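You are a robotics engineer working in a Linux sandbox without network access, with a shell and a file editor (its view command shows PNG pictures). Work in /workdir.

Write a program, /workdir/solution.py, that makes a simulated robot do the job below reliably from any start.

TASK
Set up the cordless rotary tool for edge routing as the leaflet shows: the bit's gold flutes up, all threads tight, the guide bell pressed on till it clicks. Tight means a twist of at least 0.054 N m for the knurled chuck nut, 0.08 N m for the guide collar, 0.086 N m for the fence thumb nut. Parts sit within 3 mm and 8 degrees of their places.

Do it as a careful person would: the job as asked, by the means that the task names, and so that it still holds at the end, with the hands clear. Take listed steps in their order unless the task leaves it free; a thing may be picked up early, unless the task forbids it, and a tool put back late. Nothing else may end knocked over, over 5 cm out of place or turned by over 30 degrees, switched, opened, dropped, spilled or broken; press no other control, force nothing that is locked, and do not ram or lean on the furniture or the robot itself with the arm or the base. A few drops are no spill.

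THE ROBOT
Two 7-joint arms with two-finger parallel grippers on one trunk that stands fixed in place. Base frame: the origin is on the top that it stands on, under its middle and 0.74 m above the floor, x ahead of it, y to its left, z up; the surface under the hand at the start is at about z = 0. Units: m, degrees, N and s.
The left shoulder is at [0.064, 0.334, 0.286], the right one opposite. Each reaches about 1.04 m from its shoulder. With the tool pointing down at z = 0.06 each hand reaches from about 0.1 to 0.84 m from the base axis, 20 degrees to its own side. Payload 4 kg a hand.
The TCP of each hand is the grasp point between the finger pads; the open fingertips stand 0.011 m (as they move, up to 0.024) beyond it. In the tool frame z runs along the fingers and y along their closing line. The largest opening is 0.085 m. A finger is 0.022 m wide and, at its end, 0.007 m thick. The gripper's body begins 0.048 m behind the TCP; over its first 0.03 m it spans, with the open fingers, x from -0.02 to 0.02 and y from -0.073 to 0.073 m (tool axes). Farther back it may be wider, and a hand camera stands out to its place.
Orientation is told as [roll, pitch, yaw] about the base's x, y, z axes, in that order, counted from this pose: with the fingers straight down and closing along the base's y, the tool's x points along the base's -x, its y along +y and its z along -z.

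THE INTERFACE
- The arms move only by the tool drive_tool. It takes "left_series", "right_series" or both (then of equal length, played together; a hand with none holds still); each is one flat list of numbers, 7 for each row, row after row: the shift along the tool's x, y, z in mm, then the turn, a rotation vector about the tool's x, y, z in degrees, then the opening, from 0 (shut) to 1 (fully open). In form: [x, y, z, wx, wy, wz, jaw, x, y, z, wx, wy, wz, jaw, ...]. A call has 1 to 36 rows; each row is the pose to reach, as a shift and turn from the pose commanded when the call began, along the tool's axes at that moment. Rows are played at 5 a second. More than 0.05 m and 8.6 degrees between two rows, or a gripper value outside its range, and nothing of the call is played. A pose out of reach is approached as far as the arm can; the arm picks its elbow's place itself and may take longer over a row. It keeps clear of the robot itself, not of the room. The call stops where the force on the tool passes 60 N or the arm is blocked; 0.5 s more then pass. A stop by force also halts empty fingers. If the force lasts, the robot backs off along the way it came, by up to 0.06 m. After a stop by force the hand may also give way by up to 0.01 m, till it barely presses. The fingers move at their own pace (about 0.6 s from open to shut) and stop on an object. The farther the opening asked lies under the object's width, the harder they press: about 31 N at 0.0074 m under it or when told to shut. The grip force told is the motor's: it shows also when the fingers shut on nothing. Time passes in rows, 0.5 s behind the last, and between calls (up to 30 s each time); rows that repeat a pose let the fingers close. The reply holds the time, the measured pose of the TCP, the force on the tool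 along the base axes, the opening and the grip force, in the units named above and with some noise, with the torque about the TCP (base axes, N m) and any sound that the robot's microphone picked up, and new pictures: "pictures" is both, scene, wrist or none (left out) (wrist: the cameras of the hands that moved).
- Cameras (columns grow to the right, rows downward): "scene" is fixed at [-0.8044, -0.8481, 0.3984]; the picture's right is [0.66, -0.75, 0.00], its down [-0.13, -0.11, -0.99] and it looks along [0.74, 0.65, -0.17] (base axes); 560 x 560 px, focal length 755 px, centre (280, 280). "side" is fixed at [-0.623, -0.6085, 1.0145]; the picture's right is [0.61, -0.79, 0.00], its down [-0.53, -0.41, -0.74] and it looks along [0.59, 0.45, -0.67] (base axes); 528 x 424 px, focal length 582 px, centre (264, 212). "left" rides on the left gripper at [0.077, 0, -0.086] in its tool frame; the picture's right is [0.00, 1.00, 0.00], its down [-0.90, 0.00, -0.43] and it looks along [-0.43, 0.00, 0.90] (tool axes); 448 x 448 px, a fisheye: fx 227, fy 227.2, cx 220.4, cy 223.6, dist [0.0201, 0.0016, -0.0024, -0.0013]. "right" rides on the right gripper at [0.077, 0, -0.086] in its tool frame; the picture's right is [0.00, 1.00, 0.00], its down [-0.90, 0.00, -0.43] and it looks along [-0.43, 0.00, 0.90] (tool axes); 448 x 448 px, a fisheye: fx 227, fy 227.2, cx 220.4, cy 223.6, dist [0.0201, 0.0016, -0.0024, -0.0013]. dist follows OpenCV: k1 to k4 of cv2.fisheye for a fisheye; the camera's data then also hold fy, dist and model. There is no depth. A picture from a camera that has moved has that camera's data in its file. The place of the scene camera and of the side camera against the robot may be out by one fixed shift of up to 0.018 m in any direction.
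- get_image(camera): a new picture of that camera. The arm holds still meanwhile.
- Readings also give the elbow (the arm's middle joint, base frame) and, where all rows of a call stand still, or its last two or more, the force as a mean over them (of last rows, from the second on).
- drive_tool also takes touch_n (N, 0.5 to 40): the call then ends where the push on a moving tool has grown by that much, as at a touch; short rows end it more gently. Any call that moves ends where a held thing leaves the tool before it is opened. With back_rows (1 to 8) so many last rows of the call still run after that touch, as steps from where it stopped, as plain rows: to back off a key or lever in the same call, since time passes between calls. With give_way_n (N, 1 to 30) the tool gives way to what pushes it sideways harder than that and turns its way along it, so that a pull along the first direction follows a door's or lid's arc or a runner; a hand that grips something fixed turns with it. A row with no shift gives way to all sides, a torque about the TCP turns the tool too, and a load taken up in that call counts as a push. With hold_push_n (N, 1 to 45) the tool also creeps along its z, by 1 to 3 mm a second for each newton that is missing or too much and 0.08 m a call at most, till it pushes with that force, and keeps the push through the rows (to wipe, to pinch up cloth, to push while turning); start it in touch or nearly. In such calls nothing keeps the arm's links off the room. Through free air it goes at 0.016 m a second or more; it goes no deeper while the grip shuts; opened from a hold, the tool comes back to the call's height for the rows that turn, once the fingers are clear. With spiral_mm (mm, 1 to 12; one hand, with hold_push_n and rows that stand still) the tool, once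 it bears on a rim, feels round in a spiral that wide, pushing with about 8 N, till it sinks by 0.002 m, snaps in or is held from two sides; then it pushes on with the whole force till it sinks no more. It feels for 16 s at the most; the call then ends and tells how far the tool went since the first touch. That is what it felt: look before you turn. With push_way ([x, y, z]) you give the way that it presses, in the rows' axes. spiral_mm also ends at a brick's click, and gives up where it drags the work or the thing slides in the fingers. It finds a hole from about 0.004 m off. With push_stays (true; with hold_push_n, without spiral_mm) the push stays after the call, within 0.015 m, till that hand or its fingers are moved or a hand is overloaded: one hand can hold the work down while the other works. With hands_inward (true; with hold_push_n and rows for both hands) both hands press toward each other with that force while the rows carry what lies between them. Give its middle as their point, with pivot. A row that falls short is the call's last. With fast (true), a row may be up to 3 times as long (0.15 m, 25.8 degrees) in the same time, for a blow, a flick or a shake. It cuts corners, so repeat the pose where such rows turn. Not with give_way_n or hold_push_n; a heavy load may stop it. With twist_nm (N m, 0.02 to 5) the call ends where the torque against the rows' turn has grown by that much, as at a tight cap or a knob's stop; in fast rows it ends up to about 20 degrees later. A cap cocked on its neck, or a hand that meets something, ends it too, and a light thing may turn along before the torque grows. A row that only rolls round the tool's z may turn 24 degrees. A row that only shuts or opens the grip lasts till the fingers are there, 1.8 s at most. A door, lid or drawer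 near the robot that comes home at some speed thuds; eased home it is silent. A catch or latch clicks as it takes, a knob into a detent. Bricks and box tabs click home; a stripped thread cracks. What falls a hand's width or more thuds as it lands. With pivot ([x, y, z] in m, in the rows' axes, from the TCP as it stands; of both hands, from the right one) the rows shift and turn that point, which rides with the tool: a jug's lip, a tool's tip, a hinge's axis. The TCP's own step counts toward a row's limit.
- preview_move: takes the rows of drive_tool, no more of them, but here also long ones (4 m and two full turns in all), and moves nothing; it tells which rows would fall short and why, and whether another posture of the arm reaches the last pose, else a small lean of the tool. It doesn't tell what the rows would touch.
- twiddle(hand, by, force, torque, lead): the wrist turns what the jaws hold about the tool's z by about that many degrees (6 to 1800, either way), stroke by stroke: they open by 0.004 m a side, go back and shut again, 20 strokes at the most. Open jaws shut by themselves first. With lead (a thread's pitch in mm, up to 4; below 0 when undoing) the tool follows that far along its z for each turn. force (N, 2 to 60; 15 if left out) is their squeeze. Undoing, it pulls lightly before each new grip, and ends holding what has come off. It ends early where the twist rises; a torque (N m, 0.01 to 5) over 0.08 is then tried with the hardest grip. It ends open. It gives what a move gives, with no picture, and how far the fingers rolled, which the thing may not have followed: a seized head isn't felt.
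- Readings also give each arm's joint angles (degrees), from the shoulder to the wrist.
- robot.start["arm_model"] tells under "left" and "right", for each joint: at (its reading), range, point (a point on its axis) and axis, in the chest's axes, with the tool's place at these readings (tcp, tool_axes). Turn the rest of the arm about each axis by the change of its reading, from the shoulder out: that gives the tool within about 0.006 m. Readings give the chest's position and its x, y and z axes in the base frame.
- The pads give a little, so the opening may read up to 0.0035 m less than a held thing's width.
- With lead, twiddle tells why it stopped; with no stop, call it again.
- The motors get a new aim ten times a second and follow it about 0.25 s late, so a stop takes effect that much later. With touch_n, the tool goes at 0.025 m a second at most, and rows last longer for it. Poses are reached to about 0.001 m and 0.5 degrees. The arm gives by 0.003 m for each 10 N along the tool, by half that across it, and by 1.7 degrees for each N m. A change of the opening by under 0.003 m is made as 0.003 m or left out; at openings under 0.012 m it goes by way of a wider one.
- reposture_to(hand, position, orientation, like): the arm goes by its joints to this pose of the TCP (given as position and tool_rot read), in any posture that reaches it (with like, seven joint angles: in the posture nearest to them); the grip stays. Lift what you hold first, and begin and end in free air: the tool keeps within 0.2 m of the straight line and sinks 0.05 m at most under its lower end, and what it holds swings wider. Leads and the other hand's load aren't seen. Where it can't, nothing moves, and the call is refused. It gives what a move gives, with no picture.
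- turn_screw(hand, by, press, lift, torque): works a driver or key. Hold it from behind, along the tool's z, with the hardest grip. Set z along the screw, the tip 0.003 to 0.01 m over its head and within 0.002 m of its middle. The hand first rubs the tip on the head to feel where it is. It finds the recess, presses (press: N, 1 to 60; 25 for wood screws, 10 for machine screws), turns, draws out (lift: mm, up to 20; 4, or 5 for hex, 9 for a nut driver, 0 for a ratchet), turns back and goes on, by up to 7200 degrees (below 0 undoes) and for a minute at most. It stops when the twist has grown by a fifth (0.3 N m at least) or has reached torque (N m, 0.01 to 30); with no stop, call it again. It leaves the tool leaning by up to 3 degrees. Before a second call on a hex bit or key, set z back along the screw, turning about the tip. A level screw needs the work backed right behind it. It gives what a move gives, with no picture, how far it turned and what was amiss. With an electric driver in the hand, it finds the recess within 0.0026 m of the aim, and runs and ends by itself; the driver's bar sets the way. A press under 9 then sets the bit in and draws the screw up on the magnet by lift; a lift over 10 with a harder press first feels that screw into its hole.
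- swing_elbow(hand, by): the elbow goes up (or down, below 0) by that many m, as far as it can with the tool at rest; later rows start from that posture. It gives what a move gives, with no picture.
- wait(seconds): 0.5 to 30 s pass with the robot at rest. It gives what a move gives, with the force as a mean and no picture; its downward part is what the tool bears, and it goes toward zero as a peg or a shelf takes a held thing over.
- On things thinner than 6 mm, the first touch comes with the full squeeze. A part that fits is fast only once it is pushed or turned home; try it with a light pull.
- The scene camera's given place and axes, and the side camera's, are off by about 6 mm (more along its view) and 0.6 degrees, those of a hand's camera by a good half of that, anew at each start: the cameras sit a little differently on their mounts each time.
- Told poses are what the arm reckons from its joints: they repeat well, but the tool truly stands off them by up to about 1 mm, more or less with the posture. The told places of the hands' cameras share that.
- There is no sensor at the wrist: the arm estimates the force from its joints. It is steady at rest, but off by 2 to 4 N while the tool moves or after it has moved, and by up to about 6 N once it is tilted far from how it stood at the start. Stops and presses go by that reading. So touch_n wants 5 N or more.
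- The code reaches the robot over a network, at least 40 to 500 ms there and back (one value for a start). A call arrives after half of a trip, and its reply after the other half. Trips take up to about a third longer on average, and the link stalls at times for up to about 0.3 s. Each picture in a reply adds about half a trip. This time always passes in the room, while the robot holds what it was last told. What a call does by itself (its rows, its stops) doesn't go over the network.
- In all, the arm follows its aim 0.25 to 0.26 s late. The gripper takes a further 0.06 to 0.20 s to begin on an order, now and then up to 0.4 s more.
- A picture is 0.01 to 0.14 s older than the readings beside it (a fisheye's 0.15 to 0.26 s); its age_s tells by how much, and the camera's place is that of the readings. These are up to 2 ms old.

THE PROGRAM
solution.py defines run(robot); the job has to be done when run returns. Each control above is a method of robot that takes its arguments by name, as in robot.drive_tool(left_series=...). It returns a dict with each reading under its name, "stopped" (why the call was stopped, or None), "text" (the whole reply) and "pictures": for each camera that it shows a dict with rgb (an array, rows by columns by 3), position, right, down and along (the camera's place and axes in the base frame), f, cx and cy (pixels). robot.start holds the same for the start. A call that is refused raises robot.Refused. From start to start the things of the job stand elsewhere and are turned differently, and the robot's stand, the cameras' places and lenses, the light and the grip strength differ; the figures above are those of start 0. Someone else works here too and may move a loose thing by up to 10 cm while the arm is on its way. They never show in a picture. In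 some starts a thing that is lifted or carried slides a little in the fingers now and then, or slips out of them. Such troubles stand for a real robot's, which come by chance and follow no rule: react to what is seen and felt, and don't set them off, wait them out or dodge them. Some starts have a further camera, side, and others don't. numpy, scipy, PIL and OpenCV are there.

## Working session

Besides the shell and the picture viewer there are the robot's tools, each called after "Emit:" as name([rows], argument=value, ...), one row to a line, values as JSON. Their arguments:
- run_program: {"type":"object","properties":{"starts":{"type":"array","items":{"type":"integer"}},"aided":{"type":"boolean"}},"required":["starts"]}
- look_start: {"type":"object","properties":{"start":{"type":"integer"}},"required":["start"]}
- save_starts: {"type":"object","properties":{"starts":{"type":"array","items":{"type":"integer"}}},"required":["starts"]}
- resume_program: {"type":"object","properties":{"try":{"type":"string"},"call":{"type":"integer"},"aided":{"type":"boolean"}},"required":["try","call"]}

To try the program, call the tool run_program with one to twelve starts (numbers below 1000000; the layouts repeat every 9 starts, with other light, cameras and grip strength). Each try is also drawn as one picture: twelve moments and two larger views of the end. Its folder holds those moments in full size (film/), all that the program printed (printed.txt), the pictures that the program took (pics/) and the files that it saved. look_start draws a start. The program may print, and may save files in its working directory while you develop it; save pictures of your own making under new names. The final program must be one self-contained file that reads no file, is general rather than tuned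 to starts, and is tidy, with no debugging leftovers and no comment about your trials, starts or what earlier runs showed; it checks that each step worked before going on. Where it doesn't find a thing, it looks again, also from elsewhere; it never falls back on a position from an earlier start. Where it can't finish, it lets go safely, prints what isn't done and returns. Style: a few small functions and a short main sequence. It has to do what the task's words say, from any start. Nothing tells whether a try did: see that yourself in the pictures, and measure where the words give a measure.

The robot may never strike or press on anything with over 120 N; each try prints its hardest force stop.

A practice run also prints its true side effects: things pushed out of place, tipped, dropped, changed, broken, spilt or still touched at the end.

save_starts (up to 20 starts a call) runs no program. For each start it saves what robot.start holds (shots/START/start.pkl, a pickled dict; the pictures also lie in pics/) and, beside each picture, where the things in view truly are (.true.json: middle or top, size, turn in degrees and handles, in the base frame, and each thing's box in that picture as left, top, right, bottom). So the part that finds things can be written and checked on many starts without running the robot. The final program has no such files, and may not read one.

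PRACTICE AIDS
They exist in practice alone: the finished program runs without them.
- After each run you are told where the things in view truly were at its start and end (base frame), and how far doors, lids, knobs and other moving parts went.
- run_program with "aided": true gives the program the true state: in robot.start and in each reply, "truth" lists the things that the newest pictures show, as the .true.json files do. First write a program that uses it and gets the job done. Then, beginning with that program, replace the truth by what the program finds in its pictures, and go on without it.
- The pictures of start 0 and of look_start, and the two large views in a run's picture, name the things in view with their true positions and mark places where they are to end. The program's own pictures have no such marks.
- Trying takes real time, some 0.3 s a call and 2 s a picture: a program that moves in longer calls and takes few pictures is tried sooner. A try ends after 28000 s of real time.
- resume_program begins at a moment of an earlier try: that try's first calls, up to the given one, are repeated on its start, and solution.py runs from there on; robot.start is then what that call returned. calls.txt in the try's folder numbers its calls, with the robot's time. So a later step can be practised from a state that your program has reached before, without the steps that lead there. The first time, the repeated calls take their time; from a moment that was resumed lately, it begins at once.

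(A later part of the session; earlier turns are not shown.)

```bash
cd /workdir && ls && wc -l src/* && cat src/3_hand.py
```

```text
dev
log.txt
pics
runs
shots
solution.py
src
src_v1
src_v2
src_v3
src_v4
src_v5
src_v6
src_v7
src_v8
src_v9
start0
  265 src/1_vision.py
  228 src/2_parts.py
  261 src/3_hand.py
  828 src/4_steps.py
 1582 total


# ---------------------------------------------------------------- the hands

FULL_OPENING = 0.085
TRAVEL_Z = 0.29        # TCP height at which any held part clears the finished tool
HOVER_Z = 0.09         # TCP height at which open fingers clear every loose part
TOUCH_N = 8
WRIST_TURN = 152       # how far the heading may go to either side
POINTING_DOWN = np.diag([1.0, -1.0, -1.0])
FINGER_WIDTH = 22 * MM
FINGER_LENGTH = 24 * MM   # from the TCP to the shut fingertips
WRIST_BACK = 0.31         # from the TCP to the wrist's bend
UPPER_ARM, FOREARM = 0.421, 0.314
ELBOW_LIMIT = 0.32        # x from which the elbow is too near the window
HAND_BULK = np.array([    # spheres [x, y, z, radius] round the hand behind its fingers, in the tool's axes
    (0, -48, -58, 26), (0, 48, -58, 26), (75, 0, -95, 24), (-40, 0, -96, 28), (58, -25, -150, 26), (58, 25, -150, 26),
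    (0, 0, -105, 42), (0, 0, -150, 46), (0, 0, -195, 46), (0, 0, -240, 46), (0, 0, -285, 46)]) * MM


def with_lean(pose):
    return np.r_[pose, 0][:5]


def upright(pose):
    return np.r_[pose[:4], 0]


def tool_axes(pose):
    return spin(*pose[3:]) @ POINTING_DOWN


def backed_off(pose, height):
    """The hand's pose drawn back along its fingers, to that height at least, but not far to the side."""
    pose = with_lean(pose)
    back = max(height - pose[2], 0)
    return shifted(pose, x=np.clip(back * np.tan(np.radians(pose[4])), -0.12, 0.12), z=back)


class Hand:
    def __init__(self, robot, side):
        self.robot, self.side = robot, side
        self.sign = 1 if side == "left" else -1
        self.shoulder = np.array([0.064, 0.334 * self.sign, 0.286])
        self.ahead = -80 * self.sign                   # the heading in the middle of the wrist's range
        self.facing = -90 if side == "left" else 180   # the heading for work on the tool
        self.mount = np.zeros(6)
        self.mount_weight = np.diag(1 / np.array([0.003, 0.003, 0.004, 0.006, 0.006, 0.006]))
        self.hold, self.jaw, self.sounds = None, FULL_OPENING, []
        self.read(robot.start)
        self.resume()

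    def read(self, reply):
        self.text, self.stopped = reply["text"], reply["stopped"]
        self.position = np.array(reply[f"{self.side}_position"])
        turn = Rotation.from_euler("xyz", reply[f"{self.side}_tool_rot"], degrees=True)
        self.axes = turn.as_matrix() @ tool_axes([0, 0, 0, 180])
        self.width = reply[f"{self.side}_grip_width"]
        self.push = reply[f"{self.side}_contact_force"][2]
        self.joints = reply[f"{self.side}_joint angles"]
        self.elbow = reply[f"{self.side}_elbow"]
        self.sounds += re.findall(r"heard: (.*)", self.text)

    def resume(self):
        """Takes the measured pose as the commanded one, as the robot does after a stop."""
        heading, lean = np.degrees(np.arctan2([self.axes[0, 1], -self.axes[2, 0]], -np.diag(self.axes)[1:]))
        self.aim = np.r_[self.position, wrapped(heading, self.ahead - self.sign * self.joints[6]), lean]
        self.aim_axes = self.axes

    def holds(self):
        """Whether the fingers still have the part that they took."""
        return self.hold is not None and self.width > 0.4 * self.hold.part.width

    def bulk(self, pose, jaw=None):
        """Spheres [x, y, z, radius] round the hand and arm at a pose; with an opening, round the fingers too."""
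        fingers = [] if jaw is None else [(0, side * (jaw / 2 + aside), z, 0.012)
                                          for side in (-1, 1) for aside, z in ((0, 0.012), (0.01, -0.02))]
        spheres = np.vstack([*fingers, HAND_BULK])
        spheres[:, :3] = pose[:3] + spheres[:, :3] @ tool_axes(pose).T
        wrist = pose[:3] - WRIST_BACK * tool_axes(pose)[:, 2]
        return np.vstack([spheres, np.linspace([*wrist, 0.04], [*self.elbow_for(wrist), 0.09], 4)[1:]])

    def elbow_for(self, wrist):
        """Where the raised elbow stands with the wrist at a place."""
        reach = np.linalg.norm(wrist - self.shoulder)
        way = (wrist - self.shoulder) / reach
        along = min((UPPER_ARM ** 2 - FOREARM ** 2 + reach ** 2) / (2 * reach), UPPER_ARM)
        up = ([0, 0, 1] - way[2] * way) / np.hypot(*way[:2])
        return self.shoulder + along * way + np.sqrt(UPPER_ARM ** 2 - along ** 2) * up

    def works_at(self, points):
        """Whether each point on the top is far enough from the arm's own foot for it to work there."""
        return np.linalg.norm((points - self.shoulder)[..., :2], axis=-1) > 0.28

    def can_turn_to(self, heading):
        return abs(wrapped(heading - self.ahead)) <= WRIST_TURN

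    def stations(self, start, pose, stride, turn=8, lean=8):
        """Even steps from start to a pose, none of them over a stride, turn or lean."""
        goal = with_lean(placed(pose, heading=wrapped(pose[3], self.ahead)))
        count = max(np.linalg.norm(goal[:3] - start[:3]) / stride, np.hypot(*(goal - start)[3:] / [turn, lean]), 1)
        return list(np.linspace(start, goal, int(np.ceil(count)) + 1)[1:])

    def series(self, stations, jaw):
        rows = [[*self.aim_axes.T @ (station[:3] - self.aim[:3]) / MM,
                 *Rotation.from_matrix(self.aim_axes.T @ tool_axes(station)).as_rotvec(degrees=True),
                 min(jaw / FULL_OPENING, 1)] for station in stations]
        return {f"{self.side}_series": np.ravel(rows).tolist()}

    def play(self, stations, **options):
        """Drives through the stations; False where the robot stopped or fell short."""
        if np.abs(self.aim_axes - tool_axes(self.aim)).max() > 0.008:  # knocked askew: first straighten up
            stations = [self.aim, *stations]
        for first in range(0, len(stations), 20):
            chunk = stations[first:first + 20]
            self.read(self.robot.drive_tool(**self.series(chunk, self.jaw), **options))
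            if self.stopped or "out of reach" in self.text:
                self.resume()
                return False
            self.aim, self.aim_axes = chunk[-1], tool_axes(chunk[-1])
        return True

    def move(self, pose, stride=0.03):
        """Goes straight to a pose through free air; False where it fell short or was stopped."""
        return self.play(self.stations(self.aim, pose, stride))

    def go(self, pose, stride=0.03):
        """Goes straight to a pose, minding the elbow, which swings out toward the window as the hand leans."""
        for part_way in self.stations(self.aim, pose, np.inf, np.inf, 10):
            if self.elbow[0] > 0.22 and abs(self.joints[2]) > 25:
                self.read(self.robot.swing_elbow(hand=self.side, by=0.15))
            start, elbow_limit = self.aim, max(ELBOW_LIMIT, self.elbow[0] + 0.01)
            arrived = self.move(part_way, stride) or ("blocked" not in self.text and self.move(part_way, stride))
            if not arrived or self.elbow[0] > elbow_limit:
                self.move(start)
                raise Unfinished(f"the {self.side} hand could not get to its place")

    def rise(self, height, stride=0.03):
        if self.aim[2] < height - MM:
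            self.go(backed_off(self.aim, height), stride)

    def can_follow(self, path, jaw):
        wrists = [pose[:3] - WRIST_BACK * tool_axes(pose)[:, 2] for pose in path]
        if not all(0.23 < np.linalg.norm(wrist - self.shoulder) < 0.745 for wrist in wrists):
            return False
        stations = [self.aim]
        for pose in path:
            stations += self.stations(stations[-1], pose, 0.1, 30, 30)
        reply = self.robot.preview_move(**self.series(stations[1:37], jaw))
        return "row" not in str(reply.get(f"{self.side} hand would fall short"))

    def ceilings(self, pose):
        """Heights for crossing over a place: the lower ones only far out, where the arm is stretched."""
        return (TRAVEL_Z, 0.2, 0.12) if apart(pose, self.shoulder) > 0.56 else (TRAVEL_Z,)

    def routes(self, pose):
        """Ways to a pose: back along the fingers, across, and down along the fingers; the highest first."""
        goal = with_lean(placed(pose, heading=wrapped(pose[3], self.ahead)))
        for leave, arrive in sorted(product(self.ceilings(self.aim), self.ceilings(goal)), key=sum, reverse=True):
            up, down = backed_off(self.aim, leave), backed_off(goal, arrive)
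            between = placed((up + down) / 2, z=max(up[2], down[2]))
            yield [up, *([between] if leave != arrive else []), down, goal]
            if between[0] < 0.08 and leave != arrive:  # a raised elbow has no room beside the mast
                yield [up, np.r_[0.08, between[1:]], down, goal]

    def follow(self, route, stride=0.03):
        for pose in route:
            if np.abs((pose - self.aim) / [MM, MM, MM, 1, 1]).max() > 0.5:
                self.go(pose, stride)
        if np.linalg.norm(self.position - self.aim[:3]) > 2 * MM:  # in free air, only a stop leaves such a gap
            self.aim = np.r_[self.position, self.aim[3:]]

    def travel(self, pose):
        routes = list(self.routes(pose))
        self.follow(next((route for route in routes if self.can_follow(route, self.jaw)), routes[0]))

    def grip(self, opening):
        self.jaw = opening
        self.play([self.aim] * 2)

    def settle(self, pose):
        """Goes to a pose exactly. The joints stick, so each correction comes from above."""
        self.go(pose, stride=0.015)
        aim = self.aim.copy()
        for _ in range(4):
            miss = pose[:2] - self.position[:2]
            if np.linalg.norm(miss) < 0.35 * MM:
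                return
            aim[:2] += miss * (0.5 if np.linalg.norm(miss) < MM else 1)
            if not self.play([shifted(aim, z=rise) for rise in (3 * MM, 1.5 * MM, 0)]):
                raise Unfinished(f"the {self.side} hand met something")

    def ease(self, pose):
        """Goes slowly down to a pose, or until a touch that is felt twice: sticking joints can feel like one."""
        start, pose = self.aim, self.stations(self.aim, pose, 1)[-1]
        while True:
            before = self.position[2]
            if self.play(self.stations(self.aim, pose, 1.5 * MM), touch_n=TOUCH_N):
                return
            self.aim = pose + (start - pose) * (self.position[2] - pose[2]) / (start[2] - pose[2])
            self.aim_axes = tool_axes(self.aim)
            if self.position[2] > before - 0.7 * MM:
                return

    def lower(self, distance):
        self.ease(shifted(self.aim, z=-distance))

    def twiddle(self, by, torque, lead):
        """Screws the held part on; returns the degrees rolled and whether the torque was reached."""
        self.read(self.robot.twiddle(hand=self.side, by=by, force=15, torque=torque, lead=lead))
        self.resume()
        self.jaw = self.width
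        rolled = re.search(r"fingers rolled: (-?[\d.]+)", self.text)
        return float(rolled[1]) if rolled else 0.0, "rose to the torque" in self.text

    def reposture(self, x, y, heading, like):
        self.read(self.robot.reposture_to(hand=self.side, position=[x, y, 0.41],
                                          orientation=[0, 0, wrapped(heading + 180)], like=like))
        self.resume()

    def draw_in(self):
        """Leans the upper arm back, which draws the hand toward its shoulder and keeps the elbow from swinging."""
        x, y, _ = self.shoulder + (self.position - self.shoulder) * 0.22 / apart(self.position, self.shoulder)
        self.reposture(x, y, self.aim[3], [self.joints[0], min(self.joints[1], -20), *self.joints[2:]])

    def make_ready(self):
        """Takes the elbow-up posture in front of the robot."""
        self.draw_in()
        self.reposture(0.23, 0.16 * self.sign, -130 * self.sign, [45, -18, 0, 92, 0, 105, 85])

    def park(self):
        """Stretches out to the side, clear of the other arm's work."""
        self.make_ready()
        self.reposture(0.06, 0.57 * self.sign, 0, [-90, -18, 0, 92, 0, 105, 90])
        self.reposture(0.06, 0.75 * self.sign, 0, [-90, 14, 0, 70, 0, 96, 90])

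    def look(self):
        self.read(self.robot.wait(seconds=0.5))
        return View(self.robot.get_image(camera=self.side)["pictures"][self.side], self.mount)

    def triangulate(self, part, sightings, guess, slack):
        """A part's pose from (view, pose) sightings, its height being known to slack. Also refines the mount."""
        marks = circle(25, count=4) if part.turns else circle(0, count=1)
        seen = [(view, view.project(laid(marks, pose))) for view, pose in sightings]
        start = np.r_[self.mount, placed(sightings[-1][1], z=guess[2])]
        unit = np.r_[[MM] * 9, 1]
        blur = 0.25 * len(marks) ** 0.5 * part.vague

        def errors(x):
            mount, pose = np.split(start + x * unit, [6])
            pixels = [view.remount(mount).project(laid(marks, pose)) - shown for view, shown in seen]
            return np.r_[np.ravel(pixels) / blur, self.mount_weight @ (mount - self.mount),
                         (pose[2] - guess[2]) / slack, x[9] / 30]

        fit = least_squares(errors, np.zeros(10))
        if np.abs(fit.fun).max() > 5:
            raise Unfinished(f"the views of the {part.name} disagree")
        spread = np.linalg.inv(fit.jac.T @ fit.jac)[:6, :6] * MM ** 2
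        self.mount, pose = np.split(start + fit.x * unit, [6])
        self.mount_weight = np.linalg.cholesky(np.linalg.inv(spread)).T
        return pose
```

```bash
cd /workdir && cat src/4_steps.py
```

```text
# ---------------------------------------------------------------- finding and measuring

SURVEYS = {  # pairs of hand poses from which the top is searched, the likeliest first
    "right": [[(0.19, 0.06, TRAVEL_Z, 180), (0.19, 0.18, TRAVEL_Z, 180)],
              [(0.18, 0.10, TRAVEL_Z, 90), (0.08, 0.10, TRAVEL_Z, 120)],
              [(0.20, -0.04, TRAVEL_Z, 200), (0.20, 0.04, TRAVEL_Z, 130)]],
    "left": [[(0.09, -0.13, TRAVEL_Z, -90), (0.20, -0.13, TRAVEL_Z, -90)],
             [(0.14, -0.12, TRAVEL_Z, -170), (0.18, -0.22, TRAVEL_Z, -170)],
             [(0.22, -0.22, TRAVEL_Z, -60), (0.26, -0.27, TRAVEL_Z, -90)]]}


def look_from(hand, stations):
    views = []
    for station in stations:
        hand.move(station)
        views.append(hand.look())
    return views


def survey(hand, stations):
    with suppress(Unfinished):  # a view from short of there will do
        hand.travel(stations[0])
    return look_from(hand, stations)


def spot_standing(views, part, levels, heading, turn=180, allowed=None):
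    """The best pose for a part that stands on one of the levels anywhere in a survey, and its score."""
    x, y, _ = np.mean([view.position for view in views], axis=0)
    return max((spot(views, part, np.r_[x, y, level + part.height, heading], 0.24, turn, allowed) for level in levels),
               key=lambda find: find[1])


def fixture_finds(hand, part, surveys, heading, turn):
    """Yields a fixture's rough pose from each survey that shows it, and that survey's views."""
    for stations in surveys:
        views = survey(hand, stations)
        pose, score = spot_standing(views, part, [0.0], heading, turn)
        if score >= part.least:
            yield pose, views
    raise Unfinished(f"the {part.name} is nowhere to be seen")


def look_closely(hand, bench, place):
    """Two views from low over a place, with the hand on whichever side has room; none if it has no room."""
    for height, back, turn in product((0.1, 0.15, 0.2), (0.05, 0.11), (0, 45, -45, 90, -90, 135, -135, 180)):
        beside = shifted(np.r_[place[:2], height, wrapped(hand.facing + turn, hand.ahead), 0], x=-back)
        looks = [shifted(beside, turn=by) for by in (-35, 35)]
        route = bench.approach(hand, looks, looks[-1], FULL_OPENING)
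        if route:
            hand.follow(route)
            views = look_from(hand, looks)
            step_out(hand, bench, hand.jaw)
            return views
    return []


def search_closely(hand, bench, part, views):
    """The shape and pose of a part that a survey leaves in doubt, as it may have fallen over; or None."""
    for place in suspects(views, part, partial(bench.may_be, hand, None)) if part in FALLEN else ():
        close = look_closely(hand, bench, place)
        found = close and sight_closely(close, part, place, bench.level)
        if found:
            return found
    return None


def find_part(hand, bench, part, attempt):
    """A loose part's shape and pose, standing or fallen, and the survey that showed it."""
    surveys, levels = SURVEYS[hand.side], [0.0]
    if part in (COLLET, BIT, CHUCK_NUT):
        over = placed(bench.rack, 0.13)
        surveys = [[placed(shifted(over, x=x), heading=hand.facing) for x in (0.045, -0.025)]] + surveys
        levels = {COLLET: [RACK.height + MM, 0.0], BIT: [RACK.height], CHUCK_NUT: [RACK.height, 0.0]}[part]
    for stations in surveys[attempt // 2:] + surveys[:attempt // 2]:
        views = survey(hand, stations)
        pose, score = spot_standing(views, part, levels, hand.facing, allowed=partial(bench.may_be, hand, part))
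        doubtful = score < part.least + (0.15 if attempt else 0)
        found = doubtful and search_closely(hand, bench, part, views)
        if found or score >= part.least:
            shape, pose = found or (part, pose)
            if not (shape.tilt or bench.is_on_rack(pose[:3])):
                pose = placed(pose, bench.level(pose[:3]) + part.height)
            return shape, pose, views
    raise Unfinished(f"the {part.name} is nowhere to be seen")


def measure(hand, part, guess, views, reach=8 * MM, slack=0.7 * MM):
    """A part's exact pose, from close views of it."""
    if part is BIT:
        pose = cross_flutes(views, guess)
    else:
        sightings = [(view, sight(view, part, guess, reach)) for view in views]
        sightings = [sighting for sighting in sightings if sighting[1] is not None]
        pose = hand.triangulate(part, sightings, guess, slack) if len(sightings) >= min(2, len(views)) else None
    if pose is None:
        raise Unfinished(f"the {part.name} is not where it should be")
    return pose


def calibrate(hand, part, guess, height):
    """Measures a round face on the tool from five sides, which also shows how the camera sits."""
    for above in (placed(guess, height, hand.facing), placed(guess, height + 0.015, hand.facing - 20)):
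        stations = [shifted(above, y=0.06 * hand.sign, z=0.05), *(shifted(above, turn=turn) for turn in (-45, 0, 45)),
                    shifted(above, z=0.06)]
        with suppress(Unfinished):
            hand.travel(stations[0])
            return measure(hand, part, guess, look_from(hand, stations), reach=14 * MM, slack=0.3 * MM)
    raise Unfinished(f"the {part.name} cannot be measured")


def sight_on_tool(hand, part, goal, within):
    """The pose of a part that is within a distance of its goal on the tool, or None. The hand is over the goal."""
    above = placed(goal, max(goal[2] + 0.035, 0.23), hand.facing)
    hand.rise(above[2])
    hand.grip(FULL_OPENING)
    for turns in ((-35, 35), (15, -50)):
        with suppress(Unfinished):
            views = look_from(hand, [shifted(above, turn=turn) for turn in turns])
            pose = measure(hand, ON_TOOL.get(part, part), goal, views, reach=4 * MM, slack=2 * MM)
            if np.linalg.norm(pose[:3] - goal[:3]) < within and abs(pose[3] - goal[3]) < 6:
                return pose
    return None


def inspect(hand, part, goal):
    """The pose of a part on the tool, which must be close to its goal. The bit has play, the fence vague edges."""
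    pose = sight_on_tool(hand, part, goal, {BIT: 3, FENCE: 4}.get(part, 2.5) * MM)
    if pose is None:
        raise Unfinished(f"the {part.name} does not sit in its place")
    return pose


# ---------------------------------------------------------------- keeping clear

class Bench:
    """The fixtures, and rounded boxes round all that the hands must stay clear of."""

    def __init__(self):
        self.shaft = self.rack = self.pegs = None
        self.boxes, self.failed_grips = [], []
        origin = np.zeros(4)
        self.add(origin, (520, 0, 500), (100, 1000, 500))         # the window
        self.add(origin, (0, 0, 15), (0, 0, 15), 52)              # the trunk's foot, its plate and its pole
        self.add(origin, (30, 0, 75), (40, 32, 18))
        self.add(origin, (0, 0, 180), (0, 0, 90), 22)
        for side in (-1, 1):                                      # the arms' feet
            self.add(origin, (60, 332 * side, 150), (0, 0, 150), 52)

    def add(self, pose, middle, half_size, rounding=0, tilt=0):
        axes = spin(pose[3], tilt)
        self.boxes.append((pose[:3] + axes @ middle * MM, axes, np.multiply(half_size, MM), rounding * MM))

    def add_fixtures(self, shaft, rack):
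        self.shaft, self.rack = shaft, rack
        pegs = [shifted(rack, x=x * MM, z=13 * MM)[:3] for x in (-50, 0, 50)]
        self.pegs = np.array(sorted(pegs, key=partial(apart, shaft)))  # the collet's and bit's sleeves, and a pin
        self.add(placed(shaft, z=0), (0, 0, 23), (43, 43, 23))         # the stand
        self.add(placed(shaft, z=0), (0, 0, 120), (0, 0, 60), 25)      # the tool

    def add_leaflet(self, views, y):
        """Adds the leaflet that the views show standing behind the rack's row, at about that y."""
        pose, _ = spot(views, LEAFLET, np.r_[self.rack[0] + 0.06, y, 0, 0, 27], 0.1, turn=15)
        self.add(pose, (100, 0, 150), (100, 212, 150), 3, pose[4])

    @contextmanager
    def minding(self, *box):
        """Keeps clear of one more box for a while."""
        index = len(self.boxes)
        self.add(*box)
        yield
        del self.boxes[index]

    def distance(self, points):
        return np.min([np.linalg.norm(np.maximum(np.abs((points - middle) @ axes) - half_size, 0), axis=-1) - rounding
                       for middle, axes, half_size, rounding in self.boxes], axis=0)

    def may_be(self, hand, standing, points):
        """Whether a part that a hand can fetch could be at each point, standing or (with None for it) fallen."""
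        beside = [np.linalg.norm((points - sleeve)[..., :2], axis=-1) > 7 * MM for sleeve in self.pegs[:2]]
        free = np.all([self.distance(np.minimum(points, [1, 1, 0.02])) > MM, hand.works_at(points), *beside], axis=0)
        return self.is_on_rack(points) & (standing in (COLLET, BIT)) | free & (standing is not BIT)

    def is_mostly_bare(self, points):
        return (self.distance(points) > 0.02) & is_within(points, self.shaft, (0.35, 0.17))

    def peg_gap(self, part, grip):
        """How far the fingers stay off the rack's pegs as they come down to a grip pose and shut."""
        x, y, z = ((self.pegs - grip[:3]) @ tool_axes(grip)).T
        beside = np.max([abs(x) - FINGER_WIDTH / 2, part.width / 2 - abs(y), abs(y) - part.jaw / 2 - 8 * MM], axis=0)
        return np.maximum(beside - 3.5 * MM, z - FINGER_LENGTH).min()

    def has_failed(self, grip):
        return any((np.abs(grip - failed) < [0.005, 0.005, 0.01, 25, 5]).all() for failed in self.failed_grips)

    def is_on_rack(self, points):
        return is_within(points, self.rack, (0.085, 0.02))

    def level(self, points):
        """The height of what is under each point: the rack, the stand's foot plate or the bare top."""
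        return RACK.height * self.is_on_rack(points) + 6 * MM * is_within(points, self.shaft, (0.065, 0.041))

    def clearance(self, hand, path, jaw=None):
        poses = np.vstack([path[-1], *(np.linspace(a, b, 10) for a, b in zip(path, path[1:]))])
        spheres = np.vstack([hand.bulk(pose, jaw) for pose in poses])
        return (self.distance(spheres[:, :3]) - spheres[:, 3]).min()

    def in_the_open(self, hand, pose, jaw):
        """The nearest pose, level with the given one, from which the hand can rise past all that overhangs."""
        least = min(self.clearance(hand, [pose], hand.width) - MM, 4 * MM)
        for step, way in product((0, 0.02, 0.04, 0.07, 0.1), range(0, 360, 45)):
            out = pose + np.r_[step * spin(way)[:, 0], 0, 0]
            if (self.clearance(hand, [pose, out], hand.width) > least
                    and self.clearance(hand, [out, backed_off(out, TRAVEL_Z)], jaw) > least):
                return out
        return pose

    def approach(self, hand, path, grip, jaw, margin=4 * MM):
        """A clear route to the start of a path that ends over a grip pose, or None."""
        if all(hand.can_turn_to(pose[3]) for pose in path) and self.clearance(hand, [path[-1], grip], jaw) > margin:
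            for route in hand.routes(path[0]):
                if (self.clearance(hand, route[-2:] + path, hand.jaw) > margin
                        and hand.can_follow(route + path + [grip], jaw)):
                    return route
        return None


def step_out(hand, bench, jaw):
    """Moves the hand sideways, if it could not rise with that opening from where it is."""
    hand.follow([bench.in_the_open(hand, hand.aim, jaw)], stride=0.015)


def crowding(hand, clutter, pose, tallest=0.037):
    """The most clutter under any piece of the hand that comes low enough to meet a loose part."""
    return max((clutter.under(sphere, np.linspace(-0.02, 0.02, 9))
                for sphere in hand.bulk(pose) if sphere[2] - sphere[3] < tallest), default=0)


def tip_depth(lean):
    """How far the fingertips' lower corners reach below the TCP."""
    return FINGER_LENGTH * np.cos(np.radians(lean)) + FINGER_WIDTH / 2 * abs(np.sin(np.radians(lean)))


def tilt_along(pose, heading):
    """How far a part is tipped toward a heading, once the fingers have squared it."""
    return with_lean(pose)[4] * np.sign(np.cos(np.radians(heading - pose[3])))


def grip_pose(part, pose, heading, lean):
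    """Where the hand stands to grip a standing part. When it leans, its fingertips' corners hold the part."""
    edge = np.copysign(FINGER_WIDTH / 2, lean)
    spot_held = placed(shifted(pose, x=part.ahead, z=part.reach - FINGER_LENGTH), heading=heading)
    corner = shifted(spot_held, x=edge * np.cos(np.radians(2 * lean)))
    return np.r_[corner[:3] - tool_axes([*corner, lean]) @ [edge, 0, FINGER_LENGTH], heading, lean]


def fallen_grip(bench, part, pose, least_bite, heading, lean, slide=None):
    """Where the hand stands to grip a fallen part, or None if the fingertips cannot get far enough round it there.

    The grip is slid along the part (a short one: along the pads), or else leaves its foot free for standing on.
    """
    axes = spin(*pose[3:])
    pinch = pose[:3] + axes @ [part.ahead, part.aside, part.reach]
    pinch += (slide or 0) * (axes[:, 2] if part.askew < 90 else spin(heading)[:, 0])
    tcp = pinch + [0, 0, max(tip_depth(lean) - max(part.lies, 6 * MM), 0)]
    if slide is None:
        lowest = (tcp - pose[:3]) @ axes[:, 2] + part.height - tip_depth(lean - tilt_along(pose, heading))
        tcp += axes[:, 2] * max(part.floor - lowest, 0)
    tips = block(np.linspace(-11, 11, 5), np.linspace(-1, 1, 7) * (part.jaw / 2 / MM + 8), [FINGER_LENGTH / MM])
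    tips = tips @ tool_axes([*tcp, heading, lean]).T
    tcp[2] = max(tcp[2], *bench.level(tcp + tips) - tips[:, 2])
    bite = pinch[2] - tcp[2] + tip_depth(lean)  # flat fingertips ride over a thin part, their corners don't
    return np.r_[tcp, heading, lean] if bite > max(least_bite, 0 if lean else 3 * MM) else None


def grip_cost(hand, bench, part, pose, clutter, grip):
    """How little room a grip leaves the fingers, the camera and the hand, and how far it turns the wrist."""
    pads = (part.width / 2 + np.arange(5, 15, 3) * MM) * [[-1], [1]]
    room = bench.clearance(hand, [backed_off(grip, 0.12), grip], part.jaw)
    return (4 * clutter.under(placed(pose, heading=grip[3]), np.arange(-12, 13, 4) * MM, pads.ravel())
            + clutter.under(grip, np.arange(50, 101, 10) * MM, np.arange(-40, 41, 10) * MM)
            + 60 * max(0.03 - room, 0) + 2 * max(4 - bench.peg_gap(part, grip) / MM, 0)
            + abs(grip[3] - hand.facing) / 180)


def standing_grips(hand, part, pose, choices=((0,), (15, -15), (25, -25), (35, -35))):
    """Sets of poses in which a standing part can be gripped: upright ones first, then ever more leaning ones."""
    for leans in choices:
        step = 15 if not part.turns else 90 if part is FENCE and leans[0] else 360
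        headings = wrapped(pose[3] + np.arange(0, 360, step), hand.ahead)
        yield [grip_pose(part, pose, heading, lean) for heading, lean in product(headings, leans)
< truncated lines 293-487 >
...[2] + hold.part.height - part.height, goal[3] if part.turns else hand.facing)
    if not hold.part.tilt:
        return goal if abs(hand.aim[4]) < 2 else None
    if not hold.frees_foot() or (part.turns and (hold.part.aside or hold.origin[4] < 0)):
        return None
    for turn in [0] if part.turns else sorted(range(-300, 301, 15), key=abs):
        path = [hold.hand_at(shifted(goal, z=rise, turn=turn)) for rise in (0.09, 0)]
        if (hand.can_turn_to(path[0][3]) and bench.clearance(hand, path) > 0.015
                and hand.can_follow([upright(path[0]), *path], hand.jaw)):
            return shifted(goal, turn=turn)
    return None


def peck(hand, goal, height):
    """Lowers the held part from a height over a goal until it rests; returns how far short of the goal that is."""
    hand.go(placed(hand.aim, z=hand.hold.hand_at(goal)[2] + height))
    hand.settle(hand.hold.hand_at(shifted(goal, z=height)))
    hand.lower(height + 4 * MM)
    feel_hold(hand)
    return held_pose(hand)[2] - goal[2]


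def feel_into_place(hand, goal, entry):
    """Lowers the held part from entry above its goal until it rests there, feeling round where it catches."""
    height = entry + 4 * MM
    for x, y in np.multiply(PECKS, 1 + hand.hold.part.width / 0.04):
        short = peck(hand, shifted(goal, x, y), height)
        if short < max(1.8 * MM, 0.3 * min(entry, 0.02)):
            return True
        height = short + 3 * MM
    return False


def feel_into_collet(hand, goal, entry):
    """The bit may have slid or tipped unseen. If it stops short, it has to sink far below a touch of the rim."""
    height, rim = entry + 0.02, 0
    if peck(hand, goal, height) < 2.5 * MM:
        return True
    for x, y in [(0, 2.5 * MM), *np.multiply(PECKS, (2, 0.8))]:
        short = peck(hand, shifted(goal, x, y), height)
        if short < rim - 0.8 * entry:
            return True
        rim = short if short > rim - 2 * MM else rim
        height = max(rim, entry) + 3 * MM
    return False


def seat(hand, bench, part, goal, entry):
    """Carries the held part over its goal, puts it in and lets go."""
    above = entry + (0.032 if part is BIT else 0.016) + (0.013 if hand.hold.part.tilt else 0)
    carry(hand, bench, hand.hold.hand_at(shifted(goal, z=above)))
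    check_hold(hand)
    if not (feel_into_collet if part is BIT else feel_into_place)(hand, goal, entry):
        raise Unfinished(f"the {part.name} will not go in")
    let_go(hand)
    stand_up(hand)


def let_go(hand):
    hand.grip(hand.width + 0.01)
    hand.hold = None


def stand_up(hand):
    """Lifts a leaning hand off what it has set down, and stands it upright."""
    if abs(hand.aim[4]) > 2:
        hand.go(shifted(hand.aim, z=0.08))
        hand.go(upright(hand.aim))


def put_back(hand, bench):
    """Sets a part that the hand still holds down where it was, however it hangs in the fingers."""
    if hand.holds():
        above = hand.hold.hand_at(shifted(hand.hold.origin, z=0.03))
        if apart(above, hand.aim) > 5 * MM:
            step_out(hand, bench, hand.width)
            hand.travel(bench.in_the_open(hand, above, hand.width))
        hand.settle(above)
        hand.lower(0.034)
        let_go(hand)
    hand.hold = None


def free_spots(hand, bench, clutter):
    """Places on the bare top for the held part, the barest and nearest first."""
    origin, width = hand.hold.origin, hand.hold.part.width
    patch, steps = np.linspace(-1, 1, 11) * (width / 2 + 0.022), np.arange(-0.28, 0.29, 0.02)

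    def cost(place):
        on_the_way = [clutter.under(point, patch) for point in np.linspace(origin, place, 12)]
        return 10 * on_the_way[-1] + apart(place, origin) * (1 + (5 if origin[4] else 50) * np.mean(on_the_way))

    places = [placed(origin + [x, y, 0, 0, 0], z=0.05) for x, y in product(steps, steps)]
    return sorted((place for place in places if 0.3 < apart(place, hand.shoulder) < 0.68
                   and bench.distance(place[:3]) > 0.08 and clutter.under(place, patch) < 0.3), key=cost)


def ways_down(hand, spot_at):
    """Ways to set the held part down at a spot, standing if the hold allows it: its pose, and the hand's route."""
    hold, part = hand.hold, hand.hold.part
    tilt, back = 0 if hold.can_stand() else hold.origin[4], 180 * (hold.origin[4] < 0)
    headings = hand.ahead + np.arange(-150, 151, 20) if part.tilt else [hold.origin[3]]
    for heading in sorted(headings, key=lambda heading: abs(wrapped(heading + back - hand.facing))):
        down = hold.hand_at(np.r_[spot_at[:2], part.lies if tilt else part.height, heading, tilt])
        down[2] = max(down[2], tip_depth(down[4]))
        above = placed(down, z=hand.aim[2])
        turning = [np.r_[above[:3], hand.aim[3:]], upright(placed(above, heading=hand.aim[3])), upright(above)]
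        yield np.r_[spot_at[:2], part.lies if tilt else 0, heading + back, part.tilt if tilt else 0], [
            *(turning if part.tilt else []), above, down]


def plan_set_down(hand, bench, clutter):
    """A clear route that takes the held part to the bare top, where the next grip can take it upright."""
    part = hand.hold.part
    length, width = np.linspace(-1, 1, 11) * [[part.height if part.tilt else 0], [part.jaw / 2 + 0.01]]
    for tallest, spot_at in product((0.075, 0.037), free_spots(hand, bench, clutter)):
        for pose, route in ways_down(hand, spot_at):
            down = route[-1]
            if (clutter.under(pose, length, width) < 0.15 and crowding(hand, clutter, down, tallest) < 0.15
                    and bench.clearance(hand, [backed_off(down, 0.1), down], part.jaw) > 7 * MM
                    and bench.clearance(hand, [hand.aim, *route], hand.width) > 2 * MM
                    and (not pose[4] or any(way_to(hand, bench, part, grip, 0.015)
                                            for grip in righting_grips(hand, bench, part, pose, clutter, 0.1)))
                    and hand.can_follow([*route, route[-2], upright(route[-2])], hand.jaw)):
                return route
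    raise Unfinished(f"there is no room to set the {part.name} down")


def set_aside(hand, bench, clutter):
    """Takes the held part to a free place."""
    *route, down = plan_set_down(hand, bench, clutter)
    hand.follow(route, stride=0.015)
    feel_hold(hand)
    hand.ease(shifted(down, z=-4 * MM))
    let_go(hand)
    stand_up(hand)


def draw_back(hand, bench, height):
    """Draws the hand back along its fingers, and stands it upright where there is room for that."""
    hand.rise(height, stride=0.015)
    if abs(hand.aim[4]) > 2 and bench.clearance(hand, [hand.aim, upright(hand.aim)], hand.width) > 4 * MM:
        hand.go(upright(hand.aim))


def pick_fallen(hand, bench, shape, pose, clutter):
    grip, _ = reach_for(hand, bench, shape, pose, clutter, fallen_grips(hand, bench, shape, pose, clutter))
    take(hand, bench, shape, pose, grip)


def pick_upended(hand, bench, part, pose, clutter):
    """Grips a part that stands on its head with a leaning hand, which lays it on its side by leaning the other way."""
    grips = standing_grips(hand, part, pose, [[35], [25], [15], [0]])
    grip, _ = reach_for(hand, bench, part, pose, clutter, grips)
    take(hand, bench, replace(part, glare=0.2), pose, grip)
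    lying = FALLEN[part][0]
    origin = np.r_[pose[:2], part.height - lying.height, hand.aim[3]]
    hand.hold = hold_at(hand, lying, np.r_[origin, 180], np.r_[origin, 125 - grip[4]])


def pick_standing(hand, bench, part, guess, clutter):
    grip, looks = reach_for(hand, bench, part, guess, clutter, standing_grips(hand, part, guess))
    views = look_from(hand, looks)
    pose = measure(hand, part, guess, views)
    if part is THUMB_NUT and shows_neck(views, pose):
        pick_upended(hand, bench, part, pose, clutter)
    else:
        heading = grip[3] + part.turns * wrapped(pose[3] - guess[3])
        take(hand, bench, part, pose, grip_pose(part, pose, heading, grip[4]))


def lift(hand, bench):
    """Lifts the held part off its place. A standing one that a leaning hand holds goes just above the top."""
    if hand.hold.part.tilt:
        hover = hover_over(hand.hold.part, hand.aim)
        hand.go(shifted(hand.aim, z=0.01), stride=0.003)
        hand.go(hover, stride=0.015)
        draw_back(hand, bench, 0)
    elif abs(hand.aim[4]) > 2:
        hand.go(shifted(hand.aim, z=5 * MM), stride=0.003)
    else:
        hand.go(shifted(hand.aim, z=0.03), stride=0.005)
        check_hold(hand)
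    feel_hold(hand)


def pick(hand, bench, part, attempt):
    """Finds a part, standing or fallen, and lifts it. Returns the clutter round it."""
    draw_back(hand, bench, HOVER_Z)
    step_out(hand, bench, FULL_OPENING)
    hand.rise(0.12)
    hand.grip(FULL_OPENING)
    shape, pose, views = find_part(hand, bench, part, attempt)
    clutter = Clutter(survey(hand, SURVEYS[hand.side][0]) if shape.tilt else views, pose, bench.is_mostly_bare)
    (pick_fallen if shape.tilt else pick_standing)(hand, bench, shape, pose, clutter)
    lift(hand, bench)
    return clutter


def bring(hand, bench, part, goal, entry, attempt):
    """Fetches a part and seats it. One that is held awkwardly is only set down in the open: then False."""
    clutter = pick(hand, bench, part, attempt)
    place = seating(hand, bench, part, goal)
    if place is None:
        set_aside(hand, bench, clutter)
    else:
        seat(hand, bench, part, place, entry)
    return place is not None


def recover(hand, bench, part, goal):
    """Empties the hand after some trouble; True if the part rests at its goal all the same."""
    put_back(hand, bench)
    if hand.aim[2] < goal[2] - 0.03 or apart(hand.aim, goal) > 0.05:
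        return False
    stand_up(hand)
    return sight_on_tool(hand, part, goal, 4.5 * MM) is not None


def fit(hand, bench, part, goal, entry, fasten=None):
    """Seats a part at its goal and has it fastened, which tells where it then belongs. Returns its pose there."""
    seated = False
    for attempt in range(12):
        try:
            if seated or bring(hand, bench, part, goal, entry, attempt):
                return inspect(hand, part, fasten() if fasten else goal)
        except Unfinished as trouble:
            print(f"Trying again: {trouble}.")
            if seated and not fasten:
                break
            seated = recover(hand, bench, part, goal)
    raise Unfinished(f"the {part.name} could not be put in its place")


# ---------------------------------------------------------------- the steps

def find_tool(hand, bench):
    """Finds the tool in its stand and the rack of small parts."""
    surveys = [[(0.19, -0.08, TRAVEL_Z, 180), (0.19, 0.05, TRAVEL_Z, 180)]] + SURVEYS[hand.side]
    for stand, _ in fixture_finds(hand, STAND, surveys, -90, turn=45):
        with suppress(Unfinished):
            shaft = calibrate(hand, SHAFT, placed(stand, z=SHAFT.height), SHAFT.height + 0.03)
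            break
    rack, views = next(fixture_finds(hand, RACK, SURVEYS[hand.side], shaft[3], turn=90))
    bench.add_fixtures(shaft, fit_edges(views, RACK, rack, IN_PLAN[:, :4]))
    bench.add_leaflet(views, rack[1])


def tighten(hand, part, goal, travel, lead, torque):
    """Screws a part down by travel to its goal, until a second try finds it tight too."""
    over, turned = placed(goal, hand.aim[2], hand.facing), 0
    hand.go(over)
    hand.grip(part.jaw)
    for _ in range(8):
        hand.go(placed(goal, goal[2] + part.reach + max(travel - turned / 360 * lead * MM, 0), hand.aim[3]))
        rolled, tight = hand.twiddle(720, torque, lead)
        if tight and rolled < 15:
            return goal
        if hand.width < part.width / 2:
            break
        turned += rolled
    raise Unfinished(f"the {part.name} does not come tight")


def screw_on(hand, bench, part, goal, entry, travel, lead, torque):
    """Sets a part on its thread and tightens it."""
    return fit(hand, bench, part, shifted(goal, z=travel), entry,
               partial(tighten, hand, part, goal, travel, lead, torque))


def press_bell(hand, goal):
    """Presses the bell's ring down with both fingertips until it clicks."""
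    hand.rise(goal[2] + 0.03)
    hand.grip(0.041)
    hand.settle(shifted(goal, z=0.028))
    for _ in range(20):
        if re.search("snap|click", " ".join(hand.sounds)):
            return goal
        if hand.push > 52:
            break
        hand.move(shifted(hand.aim, z=-2 * MM))
    raise Unfinished("the bell does not click")


def assemble(left, right, bench):
    """Does the leaflet's steps; yields each one's name before it begins."""
    yield "finding the tool"
    left.park()
    right.make_ready()
    find_tool(right, bench)
    shaft = bench.shaft
    yield "collet"
    with bench.minding(bench.rack, (0, 0, 28), (0, 0, 28), 3):  # the bit stands there meanwhile
        collet = fit(right, bench, COLLET, shifted(shaft, z=8 * MM), entry=12 * MM)
    yield "bit"
    tip = fit(right, bench, BIT, placed(collet, shaft[2] + 45 * MM), entry=21 * MM)
    yield "chuck nut"
    nut = screw_on(right, bench, CHUCK_NUT, placed((tip + shaft) / 2, shaft[2] + 13 * MM), entry=52 * MM,
                   travel=2.2 * MM, lead=0.8, torque=0.1)
    yield "guide collar"
    screw_on(right, bench, COLLAR, placed(nut, shaft[2] + 7.5 * MM), entry=67 * MM,
             travel=3.5 * MM, lead=2, torque=0.15)
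    yield "guide bell"
    right.rise(0.35)
    right.park()
    bench.add_leaflet([right.look()], shaft[1] - 0.6)  # that of the next workplace
    left.make_ready()
    nut = calibrate(left, CHUCK_TOP, placed(nut, shaft[2] + 13 * MM), shaft[2] + 0.065)
    bell = shifted(nut, z=26.5 * MM)
    left.sounds.clear()
    bell = fit(left, bench, BELL, shifted(bell, z=MM), entry=0.06, fasten=partial(press_bell, left, bell))
    bench.add(bell, (14, 0, 5), (43, 30, 20))
    yield "fence"
    fit(left, bench, FENCE, shifted(bell, x=32 * MM, z=10 * MM), entry=19 * MM)
    for name, y in (("first thumb nut", 20 * MM), ("second thumb nut", -20 * MM)):
        yield name
        screw_on(left, bench, THUMB_NUT, shifted(bell, 45 * MM, y, 24 * MM), entry=6 * MM,
                 travel=3.6 * MM, lead=0.7, torque=0.15)


def withdraw(hand, bench):
    """Sets down what the hand may still hold, and lifts it clear."""
    try:
        put_back(hand, bench)
        hand.rise(HOVER_Z)
        step_out(hand, bench, hand.width)
        hand.rise(0.35)
    except (Unfinished, hand.robot.Refused) as trouble:
        print(f"The {hand.side} hand stays where it is: {trouble}.")


def run(robot):
    left, right, bench = Hand(robot, "left"), Hand(robot, "right"), Bench()
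    step = None
    try:
        for step in assemble(left, right, bench):
            print(f"Step: {step}")
        print("Done: the tool is set up for edge routing.")
    except (Unfinished, robot.Refused) as trouble:
        print(f"Not done: {step}, and the steps after it ({trouble}).")
    for hand in (left, right):
        withdraw(hand, bench)
```

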